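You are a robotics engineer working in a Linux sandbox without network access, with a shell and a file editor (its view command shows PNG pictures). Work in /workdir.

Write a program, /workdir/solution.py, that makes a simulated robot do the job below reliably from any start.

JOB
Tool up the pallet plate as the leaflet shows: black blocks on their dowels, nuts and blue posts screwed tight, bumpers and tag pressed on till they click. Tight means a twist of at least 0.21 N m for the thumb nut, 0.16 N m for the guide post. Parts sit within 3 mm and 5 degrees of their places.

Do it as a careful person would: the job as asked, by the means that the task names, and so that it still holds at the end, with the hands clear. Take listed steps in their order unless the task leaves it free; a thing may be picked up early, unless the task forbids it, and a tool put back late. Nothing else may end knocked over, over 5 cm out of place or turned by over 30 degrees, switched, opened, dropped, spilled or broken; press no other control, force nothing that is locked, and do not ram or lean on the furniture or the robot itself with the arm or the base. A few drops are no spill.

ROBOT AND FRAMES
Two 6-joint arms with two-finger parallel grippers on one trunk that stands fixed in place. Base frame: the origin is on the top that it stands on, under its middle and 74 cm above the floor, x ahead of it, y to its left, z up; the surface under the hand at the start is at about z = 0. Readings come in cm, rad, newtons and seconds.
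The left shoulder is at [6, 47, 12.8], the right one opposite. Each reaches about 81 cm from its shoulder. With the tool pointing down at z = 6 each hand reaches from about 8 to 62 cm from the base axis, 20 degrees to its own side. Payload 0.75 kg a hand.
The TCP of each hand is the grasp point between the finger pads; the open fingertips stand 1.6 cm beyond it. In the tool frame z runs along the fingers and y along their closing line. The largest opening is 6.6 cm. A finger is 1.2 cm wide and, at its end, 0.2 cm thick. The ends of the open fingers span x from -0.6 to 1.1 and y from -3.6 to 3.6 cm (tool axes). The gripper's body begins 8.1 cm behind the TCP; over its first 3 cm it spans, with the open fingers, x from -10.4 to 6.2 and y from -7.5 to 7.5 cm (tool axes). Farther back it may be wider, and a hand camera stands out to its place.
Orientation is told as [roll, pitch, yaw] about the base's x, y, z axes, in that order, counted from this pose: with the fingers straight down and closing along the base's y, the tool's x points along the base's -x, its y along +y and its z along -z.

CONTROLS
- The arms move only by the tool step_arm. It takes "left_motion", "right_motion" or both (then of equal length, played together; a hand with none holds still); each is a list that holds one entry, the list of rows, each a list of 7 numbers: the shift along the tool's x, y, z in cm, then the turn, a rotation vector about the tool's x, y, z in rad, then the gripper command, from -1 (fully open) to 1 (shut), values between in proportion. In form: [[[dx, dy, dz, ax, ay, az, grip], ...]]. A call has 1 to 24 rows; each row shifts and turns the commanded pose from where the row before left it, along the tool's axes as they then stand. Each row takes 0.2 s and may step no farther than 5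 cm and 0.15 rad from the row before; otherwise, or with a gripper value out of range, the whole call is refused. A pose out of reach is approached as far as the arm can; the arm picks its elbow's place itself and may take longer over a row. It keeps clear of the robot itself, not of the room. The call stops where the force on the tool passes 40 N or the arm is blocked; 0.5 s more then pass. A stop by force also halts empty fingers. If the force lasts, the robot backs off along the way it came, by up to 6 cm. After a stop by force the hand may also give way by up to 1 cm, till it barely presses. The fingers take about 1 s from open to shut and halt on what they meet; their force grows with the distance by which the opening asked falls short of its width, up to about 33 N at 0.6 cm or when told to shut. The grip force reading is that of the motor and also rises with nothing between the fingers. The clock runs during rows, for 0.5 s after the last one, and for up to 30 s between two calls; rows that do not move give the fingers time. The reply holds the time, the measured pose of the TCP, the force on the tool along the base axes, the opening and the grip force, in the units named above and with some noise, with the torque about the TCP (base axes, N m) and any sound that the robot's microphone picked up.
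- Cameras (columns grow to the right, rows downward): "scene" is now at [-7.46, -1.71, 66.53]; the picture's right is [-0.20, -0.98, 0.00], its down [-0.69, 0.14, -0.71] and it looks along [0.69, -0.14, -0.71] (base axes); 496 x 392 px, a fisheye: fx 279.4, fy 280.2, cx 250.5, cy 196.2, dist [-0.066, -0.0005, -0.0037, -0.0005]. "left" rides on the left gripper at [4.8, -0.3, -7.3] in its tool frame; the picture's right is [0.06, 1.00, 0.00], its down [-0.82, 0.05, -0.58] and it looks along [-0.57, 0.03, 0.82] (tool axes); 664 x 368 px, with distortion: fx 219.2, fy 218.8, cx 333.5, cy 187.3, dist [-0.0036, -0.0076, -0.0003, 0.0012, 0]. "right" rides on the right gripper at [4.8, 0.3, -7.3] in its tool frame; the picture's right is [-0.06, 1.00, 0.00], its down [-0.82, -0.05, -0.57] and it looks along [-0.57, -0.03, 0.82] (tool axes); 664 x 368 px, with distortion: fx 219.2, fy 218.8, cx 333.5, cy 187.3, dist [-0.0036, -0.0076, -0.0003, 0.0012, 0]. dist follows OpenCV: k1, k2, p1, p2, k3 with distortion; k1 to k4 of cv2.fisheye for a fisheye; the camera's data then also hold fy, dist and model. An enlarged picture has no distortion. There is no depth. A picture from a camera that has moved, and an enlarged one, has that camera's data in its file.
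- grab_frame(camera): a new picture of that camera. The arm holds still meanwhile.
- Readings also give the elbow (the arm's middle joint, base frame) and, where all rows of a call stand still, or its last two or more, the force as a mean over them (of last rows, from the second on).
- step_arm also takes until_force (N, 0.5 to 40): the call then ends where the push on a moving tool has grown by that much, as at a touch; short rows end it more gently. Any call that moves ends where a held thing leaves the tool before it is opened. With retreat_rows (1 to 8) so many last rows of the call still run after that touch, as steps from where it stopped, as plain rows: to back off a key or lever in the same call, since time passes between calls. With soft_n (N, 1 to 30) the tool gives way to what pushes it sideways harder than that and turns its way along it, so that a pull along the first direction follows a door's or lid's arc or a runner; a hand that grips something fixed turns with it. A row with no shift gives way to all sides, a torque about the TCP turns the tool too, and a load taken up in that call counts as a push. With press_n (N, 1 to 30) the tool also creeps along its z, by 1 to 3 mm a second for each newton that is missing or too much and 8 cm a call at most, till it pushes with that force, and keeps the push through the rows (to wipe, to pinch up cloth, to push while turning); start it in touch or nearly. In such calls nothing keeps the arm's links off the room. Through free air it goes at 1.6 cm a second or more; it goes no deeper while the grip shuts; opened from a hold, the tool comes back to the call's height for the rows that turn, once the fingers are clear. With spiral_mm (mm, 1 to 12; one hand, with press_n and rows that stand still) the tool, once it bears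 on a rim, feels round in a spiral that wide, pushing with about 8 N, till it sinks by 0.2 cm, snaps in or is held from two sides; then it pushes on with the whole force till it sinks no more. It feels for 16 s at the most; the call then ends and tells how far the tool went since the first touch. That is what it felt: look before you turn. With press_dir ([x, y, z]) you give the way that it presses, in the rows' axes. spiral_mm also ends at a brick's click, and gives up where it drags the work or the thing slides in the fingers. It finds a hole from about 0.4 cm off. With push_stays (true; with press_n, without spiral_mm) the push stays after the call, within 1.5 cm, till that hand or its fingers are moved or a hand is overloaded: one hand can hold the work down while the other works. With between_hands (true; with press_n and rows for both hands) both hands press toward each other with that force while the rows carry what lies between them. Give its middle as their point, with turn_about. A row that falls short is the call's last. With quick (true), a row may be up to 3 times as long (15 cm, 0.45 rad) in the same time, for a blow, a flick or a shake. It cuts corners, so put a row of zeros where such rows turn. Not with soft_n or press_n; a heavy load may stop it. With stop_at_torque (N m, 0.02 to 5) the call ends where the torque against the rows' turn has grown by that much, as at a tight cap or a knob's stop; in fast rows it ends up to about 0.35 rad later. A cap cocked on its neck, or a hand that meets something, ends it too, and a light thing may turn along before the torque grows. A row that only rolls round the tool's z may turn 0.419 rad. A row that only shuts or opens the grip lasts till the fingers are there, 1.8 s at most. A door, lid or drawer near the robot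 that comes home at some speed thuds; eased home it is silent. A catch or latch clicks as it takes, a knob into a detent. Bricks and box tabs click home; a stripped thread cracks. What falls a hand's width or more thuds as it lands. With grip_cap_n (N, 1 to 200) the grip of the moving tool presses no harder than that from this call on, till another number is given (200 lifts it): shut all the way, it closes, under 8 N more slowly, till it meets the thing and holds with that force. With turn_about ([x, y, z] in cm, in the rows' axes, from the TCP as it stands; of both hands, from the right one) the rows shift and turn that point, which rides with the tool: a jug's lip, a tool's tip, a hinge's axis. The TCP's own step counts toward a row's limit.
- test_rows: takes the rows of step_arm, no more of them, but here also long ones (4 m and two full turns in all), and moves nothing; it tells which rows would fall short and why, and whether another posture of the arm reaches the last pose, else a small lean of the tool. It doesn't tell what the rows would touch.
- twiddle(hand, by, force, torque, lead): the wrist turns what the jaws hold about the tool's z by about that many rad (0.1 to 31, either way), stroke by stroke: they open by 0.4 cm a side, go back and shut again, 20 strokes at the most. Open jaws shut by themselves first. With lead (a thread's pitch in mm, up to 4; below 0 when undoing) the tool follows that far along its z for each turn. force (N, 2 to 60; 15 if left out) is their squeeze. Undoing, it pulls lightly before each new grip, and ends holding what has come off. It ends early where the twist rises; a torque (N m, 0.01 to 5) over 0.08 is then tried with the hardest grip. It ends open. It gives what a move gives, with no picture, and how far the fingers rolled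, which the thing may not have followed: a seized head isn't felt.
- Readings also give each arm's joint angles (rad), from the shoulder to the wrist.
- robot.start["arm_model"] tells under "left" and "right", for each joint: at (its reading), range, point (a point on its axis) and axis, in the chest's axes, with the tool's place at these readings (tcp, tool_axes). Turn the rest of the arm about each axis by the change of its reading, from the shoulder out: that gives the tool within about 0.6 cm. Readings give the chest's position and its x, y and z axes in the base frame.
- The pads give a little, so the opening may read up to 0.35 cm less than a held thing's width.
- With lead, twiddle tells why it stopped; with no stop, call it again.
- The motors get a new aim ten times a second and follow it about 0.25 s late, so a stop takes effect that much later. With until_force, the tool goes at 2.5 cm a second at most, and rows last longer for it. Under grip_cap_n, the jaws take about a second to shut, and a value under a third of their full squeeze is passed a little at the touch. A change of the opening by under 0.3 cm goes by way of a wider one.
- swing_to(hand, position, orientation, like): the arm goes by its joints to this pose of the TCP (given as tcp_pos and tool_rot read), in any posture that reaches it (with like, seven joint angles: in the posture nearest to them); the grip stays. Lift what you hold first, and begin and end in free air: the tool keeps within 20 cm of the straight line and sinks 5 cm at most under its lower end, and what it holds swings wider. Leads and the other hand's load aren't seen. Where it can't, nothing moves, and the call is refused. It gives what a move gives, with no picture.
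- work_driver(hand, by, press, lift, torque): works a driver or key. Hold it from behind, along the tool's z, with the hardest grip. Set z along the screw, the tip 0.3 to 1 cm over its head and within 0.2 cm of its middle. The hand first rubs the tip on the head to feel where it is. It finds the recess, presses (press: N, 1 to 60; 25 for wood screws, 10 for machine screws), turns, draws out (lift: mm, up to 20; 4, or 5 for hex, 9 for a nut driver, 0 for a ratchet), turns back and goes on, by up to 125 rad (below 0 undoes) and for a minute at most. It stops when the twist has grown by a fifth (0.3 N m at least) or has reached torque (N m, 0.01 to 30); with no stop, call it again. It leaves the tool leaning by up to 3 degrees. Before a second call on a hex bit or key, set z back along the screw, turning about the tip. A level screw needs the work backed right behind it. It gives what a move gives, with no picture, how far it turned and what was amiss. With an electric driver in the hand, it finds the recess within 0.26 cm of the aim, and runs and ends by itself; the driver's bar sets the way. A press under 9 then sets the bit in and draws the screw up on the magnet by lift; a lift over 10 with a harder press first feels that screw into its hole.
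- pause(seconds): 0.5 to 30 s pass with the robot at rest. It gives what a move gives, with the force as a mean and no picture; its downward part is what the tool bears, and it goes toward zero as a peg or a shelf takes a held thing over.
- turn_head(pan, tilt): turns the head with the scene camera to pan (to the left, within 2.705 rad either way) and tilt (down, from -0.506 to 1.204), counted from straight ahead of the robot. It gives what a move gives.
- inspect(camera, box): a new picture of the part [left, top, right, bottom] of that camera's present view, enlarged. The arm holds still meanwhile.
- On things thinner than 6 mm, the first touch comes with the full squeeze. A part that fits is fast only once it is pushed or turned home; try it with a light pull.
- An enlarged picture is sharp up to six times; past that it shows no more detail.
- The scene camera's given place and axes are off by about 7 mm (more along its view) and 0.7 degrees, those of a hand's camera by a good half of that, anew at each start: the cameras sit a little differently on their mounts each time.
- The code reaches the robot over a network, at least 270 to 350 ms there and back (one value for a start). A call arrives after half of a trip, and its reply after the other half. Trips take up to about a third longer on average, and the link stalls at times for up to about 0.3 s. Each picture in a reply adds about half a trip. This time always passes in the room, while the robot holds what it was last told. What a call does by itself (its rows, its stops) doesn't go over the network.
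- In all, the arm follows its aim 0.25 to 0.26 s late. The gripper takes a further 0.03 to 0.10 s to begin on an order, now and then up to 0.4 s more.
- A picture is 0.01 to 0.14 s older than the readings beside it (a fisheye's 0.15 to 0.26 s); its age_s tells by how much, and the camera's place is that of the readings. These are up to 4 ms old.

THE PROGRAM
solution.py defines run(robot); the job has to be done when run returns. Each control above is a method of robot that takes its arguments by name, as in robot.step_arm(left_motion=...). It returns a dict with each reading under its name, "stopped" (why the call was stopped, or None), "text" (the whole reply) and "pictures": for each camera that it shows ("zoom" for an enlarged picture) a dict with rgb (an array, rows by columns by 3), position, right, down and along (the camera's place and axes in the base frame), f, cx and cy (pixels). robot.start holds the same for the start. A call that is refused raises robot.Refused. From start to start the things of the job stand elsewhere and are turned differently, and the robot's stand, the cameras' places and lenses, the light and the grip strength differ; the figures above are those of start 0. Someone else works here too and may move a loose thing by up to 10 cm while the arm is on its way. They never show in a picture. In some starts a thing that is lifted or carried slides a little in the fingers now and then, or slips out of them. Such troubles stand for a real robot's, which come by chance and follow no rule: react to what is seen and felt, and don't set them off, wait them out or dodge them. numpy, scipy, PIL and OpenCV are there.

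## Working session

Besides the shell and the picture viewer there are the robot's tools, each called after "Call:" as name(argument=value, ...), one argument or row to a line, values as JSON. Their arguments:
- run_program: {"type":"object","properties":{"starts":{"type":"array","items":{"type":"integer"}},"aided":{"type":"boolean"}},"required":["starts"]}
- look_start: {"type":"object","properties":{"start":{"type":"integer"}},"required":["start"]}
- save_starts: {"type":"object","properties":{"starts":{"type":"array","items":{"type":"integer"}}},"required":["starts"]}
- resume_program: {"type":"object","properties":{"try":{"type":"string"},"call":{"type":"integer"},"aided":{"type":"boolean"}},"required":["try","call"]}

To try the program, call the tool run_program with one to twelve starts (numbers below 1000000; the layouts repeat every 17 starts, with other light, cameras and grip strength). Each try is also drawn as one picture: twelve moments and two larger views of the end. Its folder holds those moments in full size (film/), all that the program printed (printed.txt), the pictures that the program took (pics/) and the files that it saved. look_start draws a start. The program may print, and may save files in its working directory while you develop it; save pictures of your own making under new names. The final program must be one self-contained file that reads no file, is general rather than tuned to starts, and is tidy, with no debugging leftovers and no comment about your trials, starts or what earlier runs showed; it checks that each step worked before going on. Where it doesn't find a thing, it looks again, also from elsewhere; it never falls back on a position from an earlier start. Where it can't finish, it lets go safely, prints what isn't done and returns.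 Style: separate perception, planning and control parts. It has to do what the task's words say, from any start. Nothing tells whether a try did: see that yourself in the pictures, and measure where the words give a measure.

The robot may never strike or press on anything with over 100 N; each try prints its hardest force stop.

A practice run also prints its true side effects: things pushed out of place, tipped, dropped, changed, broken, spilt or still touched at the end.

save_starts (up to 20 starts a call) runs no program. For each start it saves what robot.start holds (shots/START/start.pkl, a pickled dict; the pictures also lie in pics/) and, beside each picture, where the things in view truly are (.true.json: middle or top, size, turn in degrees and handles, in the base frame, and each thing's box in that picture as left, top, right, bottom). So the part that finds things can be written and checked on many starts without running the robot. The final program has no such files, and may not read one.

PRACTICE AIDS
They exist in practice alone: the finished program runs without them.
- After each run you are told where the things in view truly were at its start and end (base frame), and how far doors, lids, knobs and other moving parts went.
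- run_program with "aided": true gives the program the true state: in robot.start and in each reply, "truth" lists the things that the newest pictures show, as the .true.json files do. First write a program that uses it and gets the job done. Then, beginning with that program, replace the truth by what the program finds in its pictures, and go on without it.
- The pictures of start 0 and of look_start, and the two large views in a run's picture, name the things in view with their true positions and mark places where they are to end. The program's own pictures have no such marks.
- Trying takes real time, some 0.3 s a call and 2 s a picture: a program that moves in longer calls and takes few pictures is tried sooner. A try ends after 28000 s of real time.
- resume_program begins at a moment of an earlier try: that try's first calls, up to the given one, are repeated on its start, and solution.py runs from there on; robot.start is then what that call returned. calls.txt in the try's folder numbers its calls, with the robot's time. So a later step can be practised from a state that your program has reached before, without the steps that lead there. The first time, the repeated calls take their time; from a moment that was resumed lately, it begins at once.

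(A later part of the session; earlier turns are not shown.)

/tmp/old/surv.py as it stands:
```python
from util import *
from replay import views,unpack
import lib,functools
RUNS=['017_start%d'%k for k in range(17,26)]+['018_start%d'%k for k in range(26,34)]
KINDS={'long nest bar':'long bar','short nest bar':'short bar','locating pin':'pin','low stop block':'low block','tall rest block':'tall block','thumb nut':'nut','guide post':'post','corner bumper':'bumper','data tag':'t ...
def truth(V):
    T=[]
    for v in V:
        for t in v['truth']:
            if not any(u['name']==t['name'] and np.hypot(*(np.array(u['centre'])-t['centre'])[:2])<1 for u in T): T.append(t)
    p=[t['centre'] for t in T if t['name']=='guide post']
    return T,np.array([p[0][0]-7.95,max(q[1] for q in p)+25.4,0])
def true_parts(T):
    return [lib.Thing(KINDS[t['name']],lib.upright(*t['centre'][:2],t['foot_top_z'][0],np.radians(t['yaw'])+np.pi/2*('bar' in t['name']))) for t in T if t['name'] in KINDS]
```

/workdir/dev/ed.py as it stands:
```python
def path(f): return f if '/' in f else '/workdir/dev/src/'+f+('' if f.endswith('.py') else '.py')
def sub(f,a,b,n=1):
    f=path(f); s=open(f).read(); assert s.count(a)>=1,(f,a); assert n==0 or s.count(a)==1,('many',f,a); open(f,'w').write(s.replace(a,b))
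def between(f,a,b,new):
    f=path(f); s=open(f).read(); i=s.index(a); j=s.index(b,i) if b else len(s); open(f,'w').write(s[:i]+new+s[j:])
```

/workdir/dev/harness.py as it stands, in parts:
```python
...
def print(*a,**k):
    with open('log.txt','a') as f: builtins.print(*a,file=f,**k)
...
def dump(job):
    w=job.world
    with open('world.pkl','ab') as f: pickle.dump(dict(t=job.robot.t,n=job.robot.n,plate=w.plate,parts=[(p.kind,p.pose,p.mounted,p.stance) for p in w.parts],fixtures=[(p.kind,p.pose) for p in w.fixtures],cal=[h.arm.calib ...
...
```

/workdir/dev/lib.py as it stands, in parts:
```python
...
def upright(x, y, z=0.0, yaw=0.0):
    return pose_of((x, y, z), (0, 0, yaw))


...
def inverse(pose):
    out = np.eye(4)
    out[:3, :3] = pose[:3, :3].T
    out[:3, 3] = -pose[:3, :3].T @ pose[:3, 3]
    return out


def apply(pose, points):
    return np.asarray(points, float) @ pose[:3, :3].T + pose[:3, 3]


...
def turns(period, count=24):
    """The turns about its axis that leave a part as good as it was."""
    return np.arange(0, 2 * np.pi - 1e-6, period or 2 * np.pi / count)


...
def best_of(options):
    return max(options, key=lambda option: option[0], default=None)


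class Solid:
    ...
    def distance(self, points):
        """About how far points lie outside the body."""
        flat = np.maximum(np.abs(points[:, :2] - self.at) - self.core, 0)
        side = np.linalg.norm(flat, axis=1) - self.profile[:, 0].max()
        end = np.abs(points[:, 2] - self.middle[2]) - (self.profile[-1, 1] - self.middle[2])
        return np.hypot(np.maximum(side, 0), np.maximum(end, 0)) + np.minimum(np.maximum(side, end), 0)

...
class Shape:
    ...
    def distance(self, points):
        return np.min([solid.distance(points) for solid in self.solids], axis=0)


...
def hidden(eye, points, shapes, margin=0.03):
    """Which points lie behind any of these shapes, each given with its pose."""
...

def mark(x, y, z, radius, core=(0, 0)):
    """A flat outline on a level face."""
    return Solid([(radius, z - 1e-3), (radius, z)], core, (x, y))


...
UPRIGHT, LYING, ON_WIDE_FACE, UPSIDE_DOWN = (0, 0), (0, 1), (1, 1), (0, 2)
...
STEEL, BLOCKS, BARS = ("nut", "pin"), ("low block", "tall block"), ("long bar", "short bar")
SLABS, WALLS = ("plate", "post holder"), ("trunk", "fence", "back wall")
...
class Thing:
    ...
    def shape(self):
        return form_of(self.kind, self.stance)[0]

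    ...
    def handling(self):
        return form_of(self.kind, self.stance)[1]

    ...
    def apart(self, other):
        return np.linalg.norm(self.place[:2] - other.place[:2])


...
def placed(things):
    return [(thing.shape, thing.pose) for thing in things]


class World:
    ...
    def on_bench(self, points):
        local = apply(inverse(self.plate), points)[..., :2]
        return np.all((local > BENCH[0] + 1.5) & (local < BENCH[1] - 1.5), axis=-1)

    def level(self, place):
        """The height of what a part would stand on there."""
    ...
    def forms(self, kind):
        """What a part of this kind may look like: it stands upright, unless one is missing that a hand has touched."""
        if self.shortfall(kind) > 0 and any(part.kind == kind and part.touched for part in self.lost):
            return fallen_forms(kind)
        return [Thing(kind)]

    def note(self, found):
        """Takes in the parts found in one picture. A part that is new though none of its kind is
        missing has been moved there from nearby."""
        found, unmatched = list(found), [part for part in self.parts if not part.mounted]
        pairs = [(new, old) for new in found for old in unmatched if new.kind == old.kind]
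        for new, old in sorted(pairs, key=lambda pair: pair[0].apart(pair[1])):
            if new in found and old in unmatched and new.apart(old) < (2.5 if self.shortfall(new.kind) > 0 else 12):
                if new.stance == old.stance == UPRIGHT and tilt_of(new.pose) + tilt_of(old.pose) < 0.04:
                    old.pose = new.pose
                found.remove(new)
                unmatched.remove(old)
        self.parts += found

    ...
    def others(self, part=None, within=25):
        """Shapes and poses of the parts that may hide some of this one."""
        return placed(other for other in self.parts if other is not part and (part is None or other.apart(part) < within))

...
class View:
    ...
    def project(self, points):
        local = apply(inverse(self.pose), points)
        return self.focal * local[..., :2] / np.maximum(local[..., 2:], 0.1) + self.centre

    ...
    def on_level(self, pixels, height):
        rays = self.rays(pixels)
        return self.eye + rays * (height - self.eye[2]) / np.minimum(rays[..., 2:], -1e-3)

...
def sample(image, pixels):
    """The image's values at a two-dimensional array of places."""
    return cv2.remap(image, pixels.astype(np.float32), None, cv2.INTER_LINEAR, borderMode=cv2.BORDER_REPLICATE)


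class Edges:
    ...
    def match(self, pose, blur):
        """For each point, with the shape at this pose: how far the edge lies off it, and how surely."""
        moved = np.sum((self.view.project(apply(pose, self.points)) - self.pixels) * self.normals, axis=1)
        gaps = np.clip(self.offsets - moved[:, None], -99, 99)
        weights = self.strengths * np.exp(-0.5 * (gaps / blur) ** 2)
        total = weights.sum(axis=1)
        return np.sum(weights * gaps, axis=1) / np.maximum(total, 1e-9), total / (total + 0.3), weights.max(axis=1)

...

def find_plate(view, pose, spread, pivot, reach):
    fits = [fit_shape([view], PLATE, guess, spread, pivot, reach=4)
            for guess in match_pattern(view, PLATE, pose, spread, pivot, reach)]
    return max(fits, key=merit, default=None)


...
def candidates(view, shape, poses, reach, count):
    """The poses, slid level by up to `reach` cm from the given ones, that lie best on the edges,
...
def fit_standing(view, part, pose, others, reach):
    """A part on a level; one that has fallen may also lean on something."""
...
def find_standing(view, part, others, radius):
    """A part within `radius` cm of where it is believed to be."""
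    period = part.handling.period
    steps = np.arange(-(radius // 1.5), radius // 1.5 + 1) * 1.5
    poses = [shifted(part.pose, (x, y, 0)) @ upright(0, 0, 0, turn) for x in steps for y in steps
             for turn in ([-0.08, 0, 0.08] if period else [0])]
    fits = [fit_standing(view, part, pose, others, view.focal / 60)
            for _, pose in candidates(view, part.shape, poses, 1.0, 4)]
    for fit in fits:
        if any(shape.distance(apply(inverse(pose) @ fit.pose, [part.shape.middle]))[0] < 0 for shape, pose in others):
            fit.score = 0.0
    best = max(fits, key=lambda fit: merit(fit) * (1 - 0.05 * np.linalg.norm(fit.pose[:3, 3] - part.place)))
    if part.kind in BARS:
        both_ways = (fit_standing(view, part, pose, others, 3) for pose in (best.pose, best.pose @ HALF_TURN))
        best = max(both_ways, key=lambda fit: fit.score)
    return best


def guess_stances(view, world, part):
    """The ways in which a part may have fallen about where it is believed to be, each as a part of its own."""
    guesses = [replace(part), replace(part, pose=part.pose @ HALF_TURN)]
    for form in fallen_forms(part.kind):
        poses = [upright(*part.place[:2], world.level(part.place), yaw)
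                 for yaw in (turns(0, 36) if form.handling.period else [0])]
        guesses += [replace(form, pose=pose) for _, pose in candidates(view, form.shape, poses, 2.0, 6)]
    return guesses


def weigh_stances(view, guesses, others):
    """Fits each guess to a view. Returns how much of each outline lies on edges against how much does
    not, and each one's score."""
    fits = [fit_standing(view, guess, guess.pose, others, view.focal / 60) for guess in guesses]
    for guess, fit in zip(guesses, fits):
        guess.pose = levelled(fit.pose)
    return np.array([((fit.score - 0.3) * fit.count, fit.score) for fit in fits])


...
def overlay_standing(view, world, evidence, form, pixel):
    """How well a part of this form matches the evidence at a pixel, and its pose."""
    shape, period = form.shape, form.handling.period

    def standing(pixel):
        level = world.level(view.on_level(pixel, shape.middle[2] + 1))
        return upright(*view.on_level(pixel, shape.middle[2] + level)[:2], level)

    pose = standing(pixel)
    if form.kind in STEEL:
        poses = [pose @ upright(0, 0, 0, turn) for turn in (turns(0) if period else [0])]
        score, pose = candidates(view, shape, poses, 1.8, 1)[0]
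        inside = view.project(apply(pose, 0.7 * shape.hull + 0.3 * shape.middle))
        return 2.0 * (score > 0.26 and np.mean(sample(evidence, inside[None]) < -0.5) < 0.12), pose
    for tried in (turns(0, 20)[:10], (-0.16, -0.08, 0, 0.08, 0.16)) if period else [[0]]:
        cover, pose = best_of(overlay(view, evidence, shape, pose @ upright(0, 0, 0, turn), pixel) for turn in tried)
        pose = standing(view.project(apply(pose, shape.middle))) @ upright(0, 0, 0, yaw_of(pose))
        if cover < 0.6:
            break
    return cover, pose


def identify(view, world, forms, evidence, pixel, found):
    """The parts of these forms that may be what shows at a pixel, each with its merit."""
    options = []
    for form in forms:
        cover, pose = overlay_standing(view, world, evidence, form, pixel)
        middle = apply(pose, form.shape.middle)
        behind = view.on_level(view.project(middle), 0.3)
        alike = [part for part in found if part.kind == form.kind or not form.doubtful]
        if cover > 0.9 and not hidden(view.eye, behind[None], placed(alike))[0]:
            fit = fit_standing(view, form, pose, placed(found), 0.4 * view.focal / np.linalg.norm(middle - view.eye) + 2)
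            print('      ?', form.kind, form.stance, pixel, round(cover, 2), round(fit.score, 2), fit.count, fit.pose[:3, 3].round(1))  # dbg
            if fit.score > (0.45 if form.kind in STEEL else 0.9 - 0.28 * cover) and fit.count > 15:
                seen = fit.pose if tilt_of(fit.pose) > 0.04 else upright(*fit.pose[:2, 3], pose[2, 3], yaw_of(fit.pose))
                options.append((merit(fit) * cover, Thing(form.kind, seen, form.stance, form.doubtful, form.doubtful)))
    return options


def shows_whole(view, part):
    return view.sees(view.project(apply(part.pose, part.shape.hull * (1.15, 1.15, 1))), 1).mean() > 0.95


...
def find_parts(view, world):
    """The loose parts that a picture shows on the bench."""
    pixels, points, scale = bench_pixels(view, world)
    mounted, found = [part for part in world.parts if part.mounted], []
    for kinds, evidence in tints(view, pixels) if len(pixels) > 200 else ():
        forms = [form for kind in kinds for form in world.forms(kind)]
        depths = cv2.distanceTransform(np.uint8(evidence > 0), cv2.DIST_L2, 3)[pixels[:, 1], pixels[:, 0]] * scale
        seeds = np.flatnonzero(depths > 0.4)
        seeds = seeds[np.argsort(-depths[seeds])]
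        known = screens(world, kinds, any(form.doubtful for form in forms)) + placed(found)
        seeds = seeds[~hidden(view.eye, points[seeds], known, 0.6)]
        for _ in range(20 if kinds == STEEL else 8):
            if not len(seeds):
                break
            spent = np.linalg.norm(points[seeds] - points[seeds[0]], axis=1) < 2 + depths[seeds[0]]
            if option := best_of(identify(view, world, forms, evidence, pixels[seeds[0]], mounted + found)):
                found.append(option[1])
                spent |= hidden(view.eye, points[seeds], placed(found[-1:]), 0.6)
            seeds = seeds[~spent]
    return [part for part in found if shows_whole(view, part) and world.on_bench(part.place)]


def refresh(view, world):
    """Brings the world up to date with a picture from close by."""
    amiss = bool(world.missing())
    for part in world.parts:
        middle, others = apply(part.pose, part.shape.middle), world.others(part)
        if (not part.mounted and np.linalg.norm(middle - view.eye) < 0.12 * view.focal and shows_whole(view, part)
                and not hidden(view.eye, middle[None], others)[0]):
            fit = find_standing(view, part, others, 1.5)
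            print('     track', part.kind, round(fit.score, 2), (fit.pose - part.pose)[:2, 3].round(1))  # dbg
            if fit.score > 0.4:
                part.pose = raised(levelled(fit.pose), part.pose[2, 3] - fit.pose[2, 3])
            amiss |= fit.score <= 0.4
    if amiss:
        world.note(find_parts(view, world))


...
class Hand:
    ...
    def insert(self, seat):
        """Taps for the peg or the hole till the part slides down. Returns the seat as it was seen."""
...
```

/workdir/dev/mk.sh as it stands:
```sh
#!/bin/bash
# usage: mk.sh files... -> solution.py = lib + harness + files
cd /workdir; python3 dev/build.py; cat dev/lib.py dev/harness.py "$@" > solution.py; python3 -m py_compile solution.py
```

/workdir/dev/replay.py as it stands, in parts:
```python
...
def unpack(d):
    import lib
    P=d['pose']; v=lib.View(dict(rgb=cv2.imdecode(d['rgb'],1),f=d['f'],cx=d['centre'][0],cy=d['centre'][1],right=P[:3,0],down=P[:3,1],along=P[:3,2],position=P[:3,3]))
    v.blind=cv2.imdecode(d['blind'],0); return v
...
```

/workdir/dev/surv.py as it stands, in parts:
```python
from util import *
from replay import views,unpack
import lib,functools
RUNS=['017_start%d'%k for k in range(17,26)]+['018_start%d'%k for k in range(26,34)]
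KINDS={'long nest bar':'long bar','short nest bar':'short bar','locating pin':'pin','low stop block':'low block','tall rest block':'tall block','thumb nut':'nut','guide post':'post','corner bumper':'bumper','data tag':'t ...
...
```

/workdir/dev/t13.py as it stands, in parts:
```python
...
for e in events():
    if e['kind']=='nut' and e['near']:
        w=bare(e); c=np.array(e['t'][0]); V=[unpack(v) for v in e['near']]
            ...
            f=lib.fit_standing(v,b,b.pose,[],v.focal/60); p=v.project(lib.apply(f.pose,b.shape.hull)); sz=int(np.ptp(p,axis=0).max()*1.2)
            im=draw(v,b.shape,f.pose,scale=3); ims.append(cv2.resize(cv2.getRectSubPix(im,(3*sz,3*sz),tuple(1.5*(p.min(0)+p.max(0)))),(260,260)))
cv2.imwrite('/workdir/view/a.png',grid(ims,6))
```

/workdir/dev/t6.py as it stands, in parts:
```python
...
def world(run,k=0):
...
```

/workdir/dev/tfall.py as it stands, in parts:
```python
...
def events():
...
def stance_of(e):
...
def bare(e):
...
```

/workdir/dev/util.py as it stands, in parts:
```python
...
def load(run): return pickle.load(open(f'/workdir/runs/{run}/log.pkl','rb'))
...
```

```bash
cd /workdir/dev; cat > t15.py <<'E'
from tfall import *
from surv import true_parts
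def sectors(fit):
    e=fit.edges[0]; a=e.match(fit.pose,0.8)[2]
    out=e.normals*np.sign(np.sum(e.normals*(e.pixels-e.pixels.mean(0)),axis=1))[:,None]
    k=np.round(np.arctan2(out[:,1],out[:,0])*4/np.pi).astype(int)%8
    return np.array([a[k==j].mean() for j in range(8) if (k==j).sum()>=1])
R=[]
for e in events():
    if e['kind']!=sys.argv[1]: continue
    w=bare(e); c=np.array(e['t'][0]); w.lost=[lib.Thing(e['kind'],lib.upright(*c[:2]),touched=True)]
    for name in ('head','close','wide'):
        for d in e[name][:3]:
            v=unpack(d); T=[np.array(t['centre']) for t in d['truth']+e['head'][0]['truth']]
            def ident(view,world,forms,ev,pixel,found):
                if forms[0].kind not in lib.STEEL: return []
                for form in forms:
                    if not form.doubtful: continue
                    lv=w.level(view.on_level(pixel,form.shape.middle[2]+1))
                    pose=lib.upright(*view.on_level(pixel,form.shape.middle[2]+lv)[:2],lv)
                    s,p=lib.candidates(view,form.shape,[pose@lib.upright(0,0,0,t) for t in (lib.turns(0,48) if form.handling.period else [0])],2.0,1)[0]
                    if s<0.22: continue
                    inside=view.project(lib.apply(p,0.7*form.shape.hull+0.3*form.shape.middle))
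                    f=lib.fit_standing(view,form,p,[],0.4*view.focal/np.linalg.norm(p[:3,3]-view.eye)+2)
                    if f.count<15: continue
                    dist=np.linalg.norm(f.pose[:2,3]-c[:2]); true=dist<2 and form.stance==stance_of(e)
                    if not true and any(np.linalg.norm(f.pose[:2,3]-t[:2])<3 for t in T+[c]): continue
                    iv=lib.sample(ev,inside[None])
                    R.append(dict(ev=(e['s'],e['i'],name),true=true,stance=form.stance,dist=dist,s=s,score=f.score,n=f.count,sec=sectors(f),col=np.mean(iv<-0.5),odd=np.mean(iv>0.5),whole=lib.shows_whole(view,lib.Thing(form.kind,f.pose,form.stance))))
                return []
            lib.identify=ident; lib.find_parts(v,w)
pickle.dump(R,open('/tmp/R%s.pkl'%sys.argv[1],'wb'))
E
python3 t15.py pin & python3 t15.py nut; wait; cat > t16.py <<'E'
from util import *
for k in ('pin','nut'):
    R=[r for r in pickle.load(open(f'/tmp/R{k}.pkl','rb')) if r['col']<0.12 and r['whole']]
    for st in sorted({r['stance'] for r in R}):
        T=[r for r in R if r['true'] and r['stance']==st]; F=[r for r in R if not r['true'] and r['stance']==st]
        print(k,st,len(T),len(F))
        if not T or not F: continue
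        for name,f in dict(score=lambda r:r['score'],slide=lambda r:r['s'],median=lambda r:np.median(r['sec']),mean=lambda r:np.mean(r['sec']),low=lambda r:np.mean(np.sort(r['sec'])[:5]),odd=lambda r:r['odd'],mix=lambda r:r['score']+r['s']+np.mean(np.sort(r['sec'])[:5])).items():
            t=np.array([f(r) for r in T]); g=np.array([f(r) for r in F])
            print('   %7s true'%name,np.percentile(t,[10,25,50,75]).round(2),'false',np.percentile(g,[50,90,98,100]).round(2))
E
python3 t16.py
```

```text
pin (0, 0) 5 80
     score true [0.58 0.59 0.64 0.71] false [0.29 0.36 0.41 0.44]
     slide true [0.38 0.39 0.47 0.52] false [0.25 0.28 0.32 0.32]
    median true [0.6  0.61 0.62 0.73] false [0.27 0.35 0.4  0.48]
      mean true [0.6  0.61 0.63 0.68] false [0.29 0.35 0.4  0.44]
       low true [0.5  0.52 0.54 0.58] false [0.18 0.24 0.27 0.3 ]
       odd true [1. 1. 1. 1.] false [1. 1. 1. 1.]
       mix true [1.47 1.47 1.65 1.81] false [0.74 0.85 0.97 1.01]
pin (0, 1) 70 356
     score true [0.36 0.42 0.49 0.57] false [0.33 0.43 0.49 0.53]
     slide true [0.27 0.32 0.34 0.38] false [0.28 0.33 0.35 0.38]
    median true [0.26 0.34 0.45 0.54] false [0.17 0.35 0.46 0.51]
      mean true [0.29 0.35 0.45 0.53] false [0.25 0.34 0.42 0.51]
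       low true [0.15 0.21 0.33 0.43] false [0.08 0.21 0.31 0.46]
       odd true [0.98 1.   1.   1.  ] false [1. 1. 1. 1.]
       mix true [0.85 0.97 1.16 1.34] false [0.7  0.91 1.07 1.27]
nut (0, 0) 9 16
     score true [0.65 0.65 0.7  0.71] false [0.29 0.34 0.37 0.37]
     slide true [0.49 0.51 0.55 0.57] false [0.24 0.29 0.33 0.34]
    median true [0.64 0.64 0.72 0.74] false [0.23 0.29 0.33 0.33]
      mean true [0.65 0.66 0.7  0.71] false [0.26 0.37 0.39 0.39]
       low true [0.58 0.58 0.61 0.63] false [0.13 0.23 0.24 0.24]
       odd true [0.68 0.75 0.79 1.  ] false [0.96 1.   1.   1.  ]
       mix true [1.72 1.74 1.82 1.94] false [0.66 0.84 0.94 0.94]
nut (0, 1) 5 106
     score true [0.38 0.45 0.48 0.54] false [0.4  0.59 0.66 0.7 ]
     slide true [0.3  0.31 0.33 0.38] false [0.35 0.49 0.54 0.57]
    median true [0.32 0.41 0.46 0.53] false [0.14 0.35 0.52 0.86]
      mean true [0.34 0.45 0.45 0.55] false [0.24 0.38 0.47 0.57]
       low true [0.26 0.37 0.38 0.45] false [0.11 0.29 0.39 0.48]
       odd true [0.91 0.97 0.98 1.  ] false [0.86 1.   1.   1.  ]
       mix true [0.95 1.12 1.17 1.37] false [0.84 1.24 1.46 1.64]
nut (0, 2) 15 2
     score true [0.47 0.49 0.57 0.62] false [0.28 0.35 0.36 0.37]
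     slide true [0.37 0.39 0.44 0.5 ] false [0.28 0.29 0.29 0.29]
    median true [0.46 0.46 0.56 0.63] false [0.29 0.32 0.33 0.33]
      mean true [0.47 0.49 0.57 0.63] false [0.3  0.36 0.37 0.37]
       low true [0.42 0.43 0.5  0.54] false [0.19 0.24 0.25 0.25]
       odd true [0.99 1.   1.   1.  ] false [0.87 0.87 0.87 0.87]
       mix true [1.28 1.31 1.48 1.64] false [0.76 0.87 0.89 0.9 ]
```

```bash
cd /workdir/dev; sed -i "s/e\['kind'\]=='nut' and e\['near'\]/e['kind']=='pin' and e['near'] and e['s'] in (5,6,16)/; s/scale=3/scale=3/; s/(260,260)/(265,265)/" t13.py; python3 t13.py
```

```text
(no output)
```

View /workdir/view/a.png

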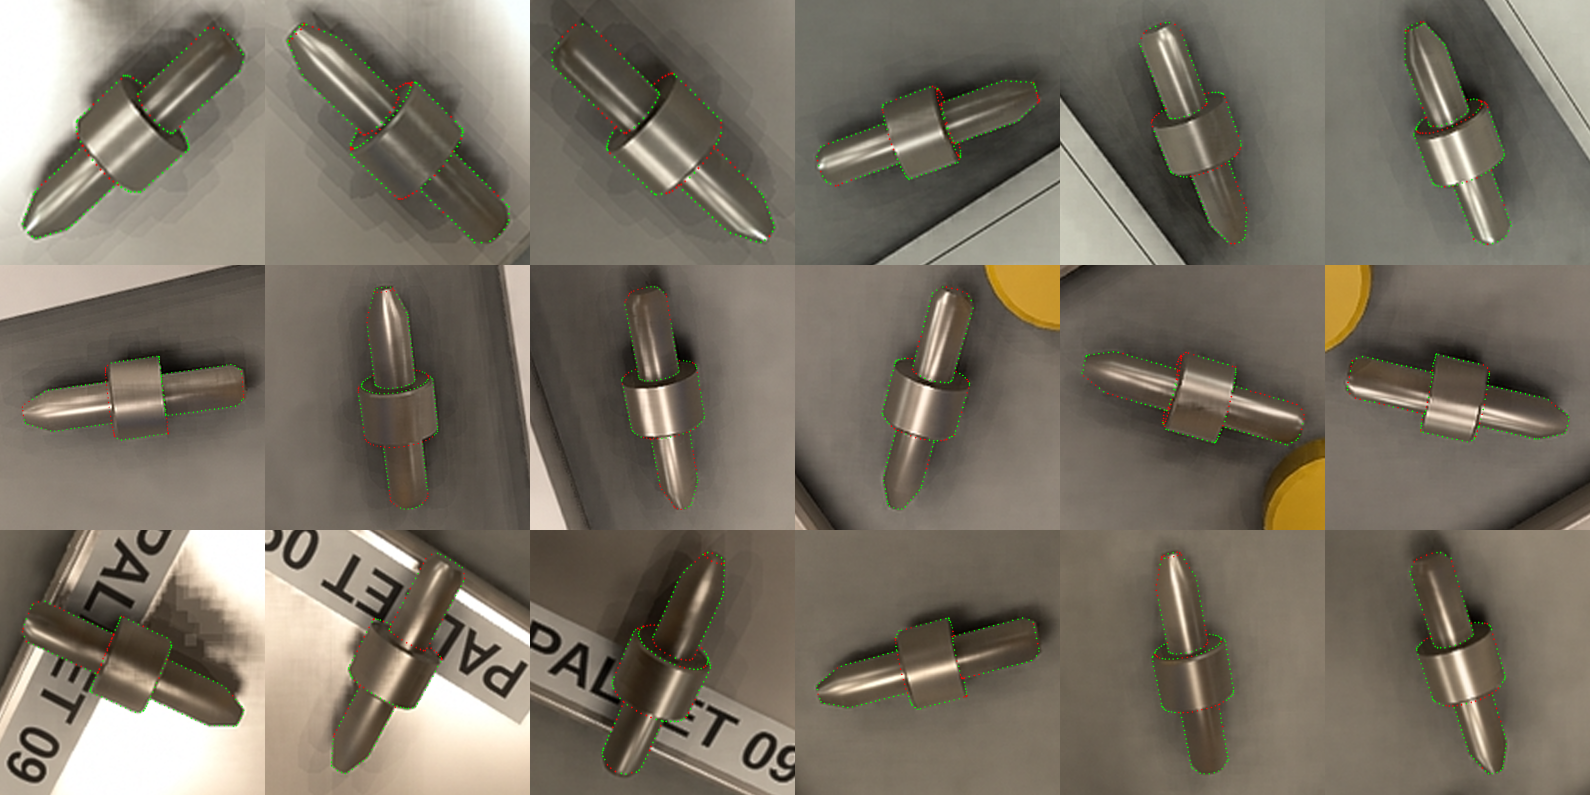

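```bash
cd /workdir; python3 - <<'E'
import sys; sys.path.insert(0,'dev')
from ed import *
sub('40_find','''def find_plate(''','''def all_round(fit):
    """How well the five worst of an outline's eight sides lie on edges; a line in the picture serves only two."""
    edges = fit.edges[0]
    if fit.count < 15:
        return 0.0
    outward = edges.normals * np.sign(np.sum(edges.normals * (edges.pixels - edges.pixels.mean(axis=0)), axis=1))[:, None]
    sides, agreement = np.round(np.arctan2(*outward.T) * 4 / np.pi) % 8, edges.match(fit.pose, 0.8)[2]
    return np.mean(sorted(agreement[sides == side].mean() for side in set(sides))[:5])


def find_plate(''')
sub('40_find','''    """Fits each guess to a view. Returns how much of each outline lies on edges against how much does
    not, and each one's score."""''','''    """Fits each guess to a view. Returns how much of each outline lies on edges against how much does
    not, and how well it does all round."""''')
sub('40_find','((fit.score - 0.3) * fit.count, fit.score)','((fit.score - 0.3) * fit.count, all_round(fit))')
sub('40_find','''    return guesses


def weigh''','''    return [guess for guess in guesses if not overlaps(guess.shape, guess.pose, world.others(part))]


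def weigh''')
sub('40_find','''        if any(shape.distance(apply(inverse(pose) @ fit.pose, [part.shape.middle]))[0] < 0 for shape, pose in others):
''','''        if overlaps(part.shape, fit.pose, others):
''')
sub('10_geometry','''def mark(''','''def overlaps(shape, pose, shapes):
    """Whether a shape's middle lies inside one of these shapes, each given with its pose."""
    return any(other.distance(apply(inverse(place) @ pose, [shape.middle]))[0] < 0 for other, place in shapes)


def mark(''')
sub('42_survey','(turns(0) if period else [0])]','(turns(0, 48) if period else [0])]')
sub('42_survey','''            if fit.score > (0.45 if form.kind in STEEL else 0.9 - 0.28 * cover) and fit.count > 15:
''','''            if convincing(fit, form, cover):
''')
sub('42_survey','Thing(form.kind, seen, form.stance, form.doubtful, form.doubtful)','replace(form, pose=seen)')
sub('42_survey','''def identify(''','''def convincing(fit, form, cover):
    if form.kind in STEEL:
        return all_round(fit) > 0.27 if form.stance == LYING else fit.score > 0.45 and fit.count > 15
    return fit.score > 0.9 - 0.28 * cover and fit.count > 15


def identify(''')
between('42_survey','''            if option := best_of(identify''','def refresh','''            options = identify(view, world, forms, evidence, pixels[seeds[0]], mounted + found)
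            if option := best_of((worth, part) for worth, part in options if world.credible(part)):
                found.append(option[1])
                spent |= hidden(view.eye, points[seeds], placed(found[-1:]), 0.6)
            seeds = seeds[~spent]
    return [part for part in found if shows_whole(view, part)]


''')
sub('25_world','''    def note(self, found):''','''    def credible(self, part):
        """Whether a part may be where it seems to be. One that may have fallen is not where a close
        look has found none, nor in a fixture; a steel one does not lie far from where it was lost."""
        if not part.doubtful:
            return self.on_bench(part.place)
        lost = [other for other in self.lost if other.kind == part.kind]
        fixtures = placed(thing for thing in self.fixtures if thing.kind not in SLABS)
        return (self.on_bench(part.place) and not overlaps(part.shape, part.pose, fixtures)
                and not any(other.doubtful and part.apart(other) < 1.5 for other in lost)
                and (part.kind not in STEEL or part.stance != LYING or any(part.apart(other) < 14 for other in lost)))

    def note(self, found):''')
E
dev/mk.sh; cd dev; sed -i 's/w.lost=\[lib.Thing(e\[.kind.\],lib.upright(\*c\[:2\]),touched=True)\]/w.lost=[lib.Thing(e["kind"],lib.upright(*c[:2]+(3,0)),touched=True)]/' tfall2.py; python3 tfall2.py pin > /tmp/a.txt & python3 tfall2.py nut > /tmp/b.txt; python3 tfall.py nut pin | cut -c1-120; wait; cat /tmp/a.txt /tmp/b.txt
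```

```text
4 5 pin true 90 (0, 1) OK sup 153 score 0.40 tilt 0 off [-1.   0.6 -0.1] rival (0, 1) 95 2.7s
4 6 pin true 90 (0, 1) OK sup 76 score 0.17 tilt 5 off [-1.   0.9 -0.2] rival (0, 1) 18 2.9s
5 5 pin true 90 (0, 1) OK sup 142 score 0.42 tilt 0 off [ 0.8 -0.5 -0.1] rival (0, 1) 90 2.7s
5 6 pin true 90 (0, 1) OK sup 162 score 0.43 tilt 0 off [ 0.8 -0.5 -0.2] rival (0, 1) 139 2.7s
5 11 nut true 180 (0, 2) OK sup 305 score 0.61 tilt 0 off [ 0.4 -0.3 -0.3] rival (0, 0) 69 3.7s
5 12 nut true 180 (0, 2) OK sup 271 score 0.57 tilt 0 off [ 0.7 -0.4 -0.2] rival (0, 0) 83 3.7s
6 5 pin true 90 (0, 1) OK sup 169 score 0.42 tilt 0 off [-0.   0.2 -0.1] rival (0, 1) 147 3.2s
6 6 pin true 90 (0, 1) OK sup 132 score 0.37 tilt 0 off [ 0.1  0.2 -0.1] rival (0, 1) 103 2.7s
7 6 pin true 90 (0, 1) OK sup 160 score 0.42 tilt 0 off [-1.1  0.3 -0.2] rival (0, 1) 139 2.7s
9 6 pin true 90 (0, 1) OK sup 145 score 0.40 tilt 0 off [-0.1 -0.3 -0.2] rival (0, 1) 97 2.7s
11 5 pin true 90 (0, 1) OK sup 70 score 0.33 tilt 0 off [ 0.   0.6 -0.1] rival (0, 1) 13 2.7s
11 13 nut true 90 (0, 1) OK sup 101 score 0.29 tilt 0 off [0.1 0.8 0.1] rival (0, 1) -16 3.5s
15 6 pin true 90 (0, 1) OK sup 99 score 0.37 tilt 0 off [-0.8 -0.8 -0.1] rival (0, 1) 52 2.7s
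15 14 nut true 180 (0, 2) OK sup 256 score 0.57 tilt 0 off [-0.7 -0.5  0. ] rival (0, 0) 111 3.4s
16 5 pin true 90 (0, 1) OK sup 145 score 0.38 tilt 0 off [-1.1 -0.1 -0. ] rival (0, 1) 118 2.7s
16 6 pin true 90 (0, 1) OK sup 152 score 0.49 tilt 4 off [-1.2 -0.1 -0.2] rival (0, 1) 110 2.8s
4 5 pin 90 lvl 1.2  head:(0, 1) close:(0, 1) wide:------ wide:(0, 1) 16s
4 6 pin 90 lvl 0.0  head:(0, 1) close:------ wide:------ wide:(0, 1) 11s
5 5 pin 90 lvl 1.2  head:------F close:(0, 1) wide:(0, 1) wide:------ 15s
5 6 pin 90 lvl 0.0  head:------ close:(0, 1) wide:------ wide:(0, 1) 7s
6 6 pin 90 lvl 0.0  head:------ close:------ wide:(0, 1) wide:------ 14s
7 5 pin 0 lvl 0.0  head:(0, 0)F 3s
7 6 pin 90 lvl 1.2  head:------ close:------ wide:(0, 1) wide:(0, 1) 17s
9 6 pin 90 lvl 1.2  head:(0, 1) close:(0, 1) wide:------ wide:------ 14s
11 5 pin 90 lvl 0.0  head:(0, 1) close:(0, 1) wide:------ wide:------ 16s
15 6 pin 90 lvl 0.0  head:(0, 1) close:(0, 1) wide:------ wide:------ 14s
('pin', 'close') [9, 12, 0]
('pin', 'head') [12, 16, 2]
('pin', 'wide') [13, 24, 0]
7 9 nut 0 lvl 1.2  head:(0, 0)F 6s
11 13 nut 90 lvl 0.0  head:(0, 1) close:(0, 1) wide:(0, 1)FF wide:(0, 1) 11s
15 15 nut 0 lvl 1.2  head:(0, 0)F 5s
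('nut', 'close') [4, 4, 0]
('nut', 'head') [11, 11, 2]
('nut', 'wide') [8, 8, 2]
```

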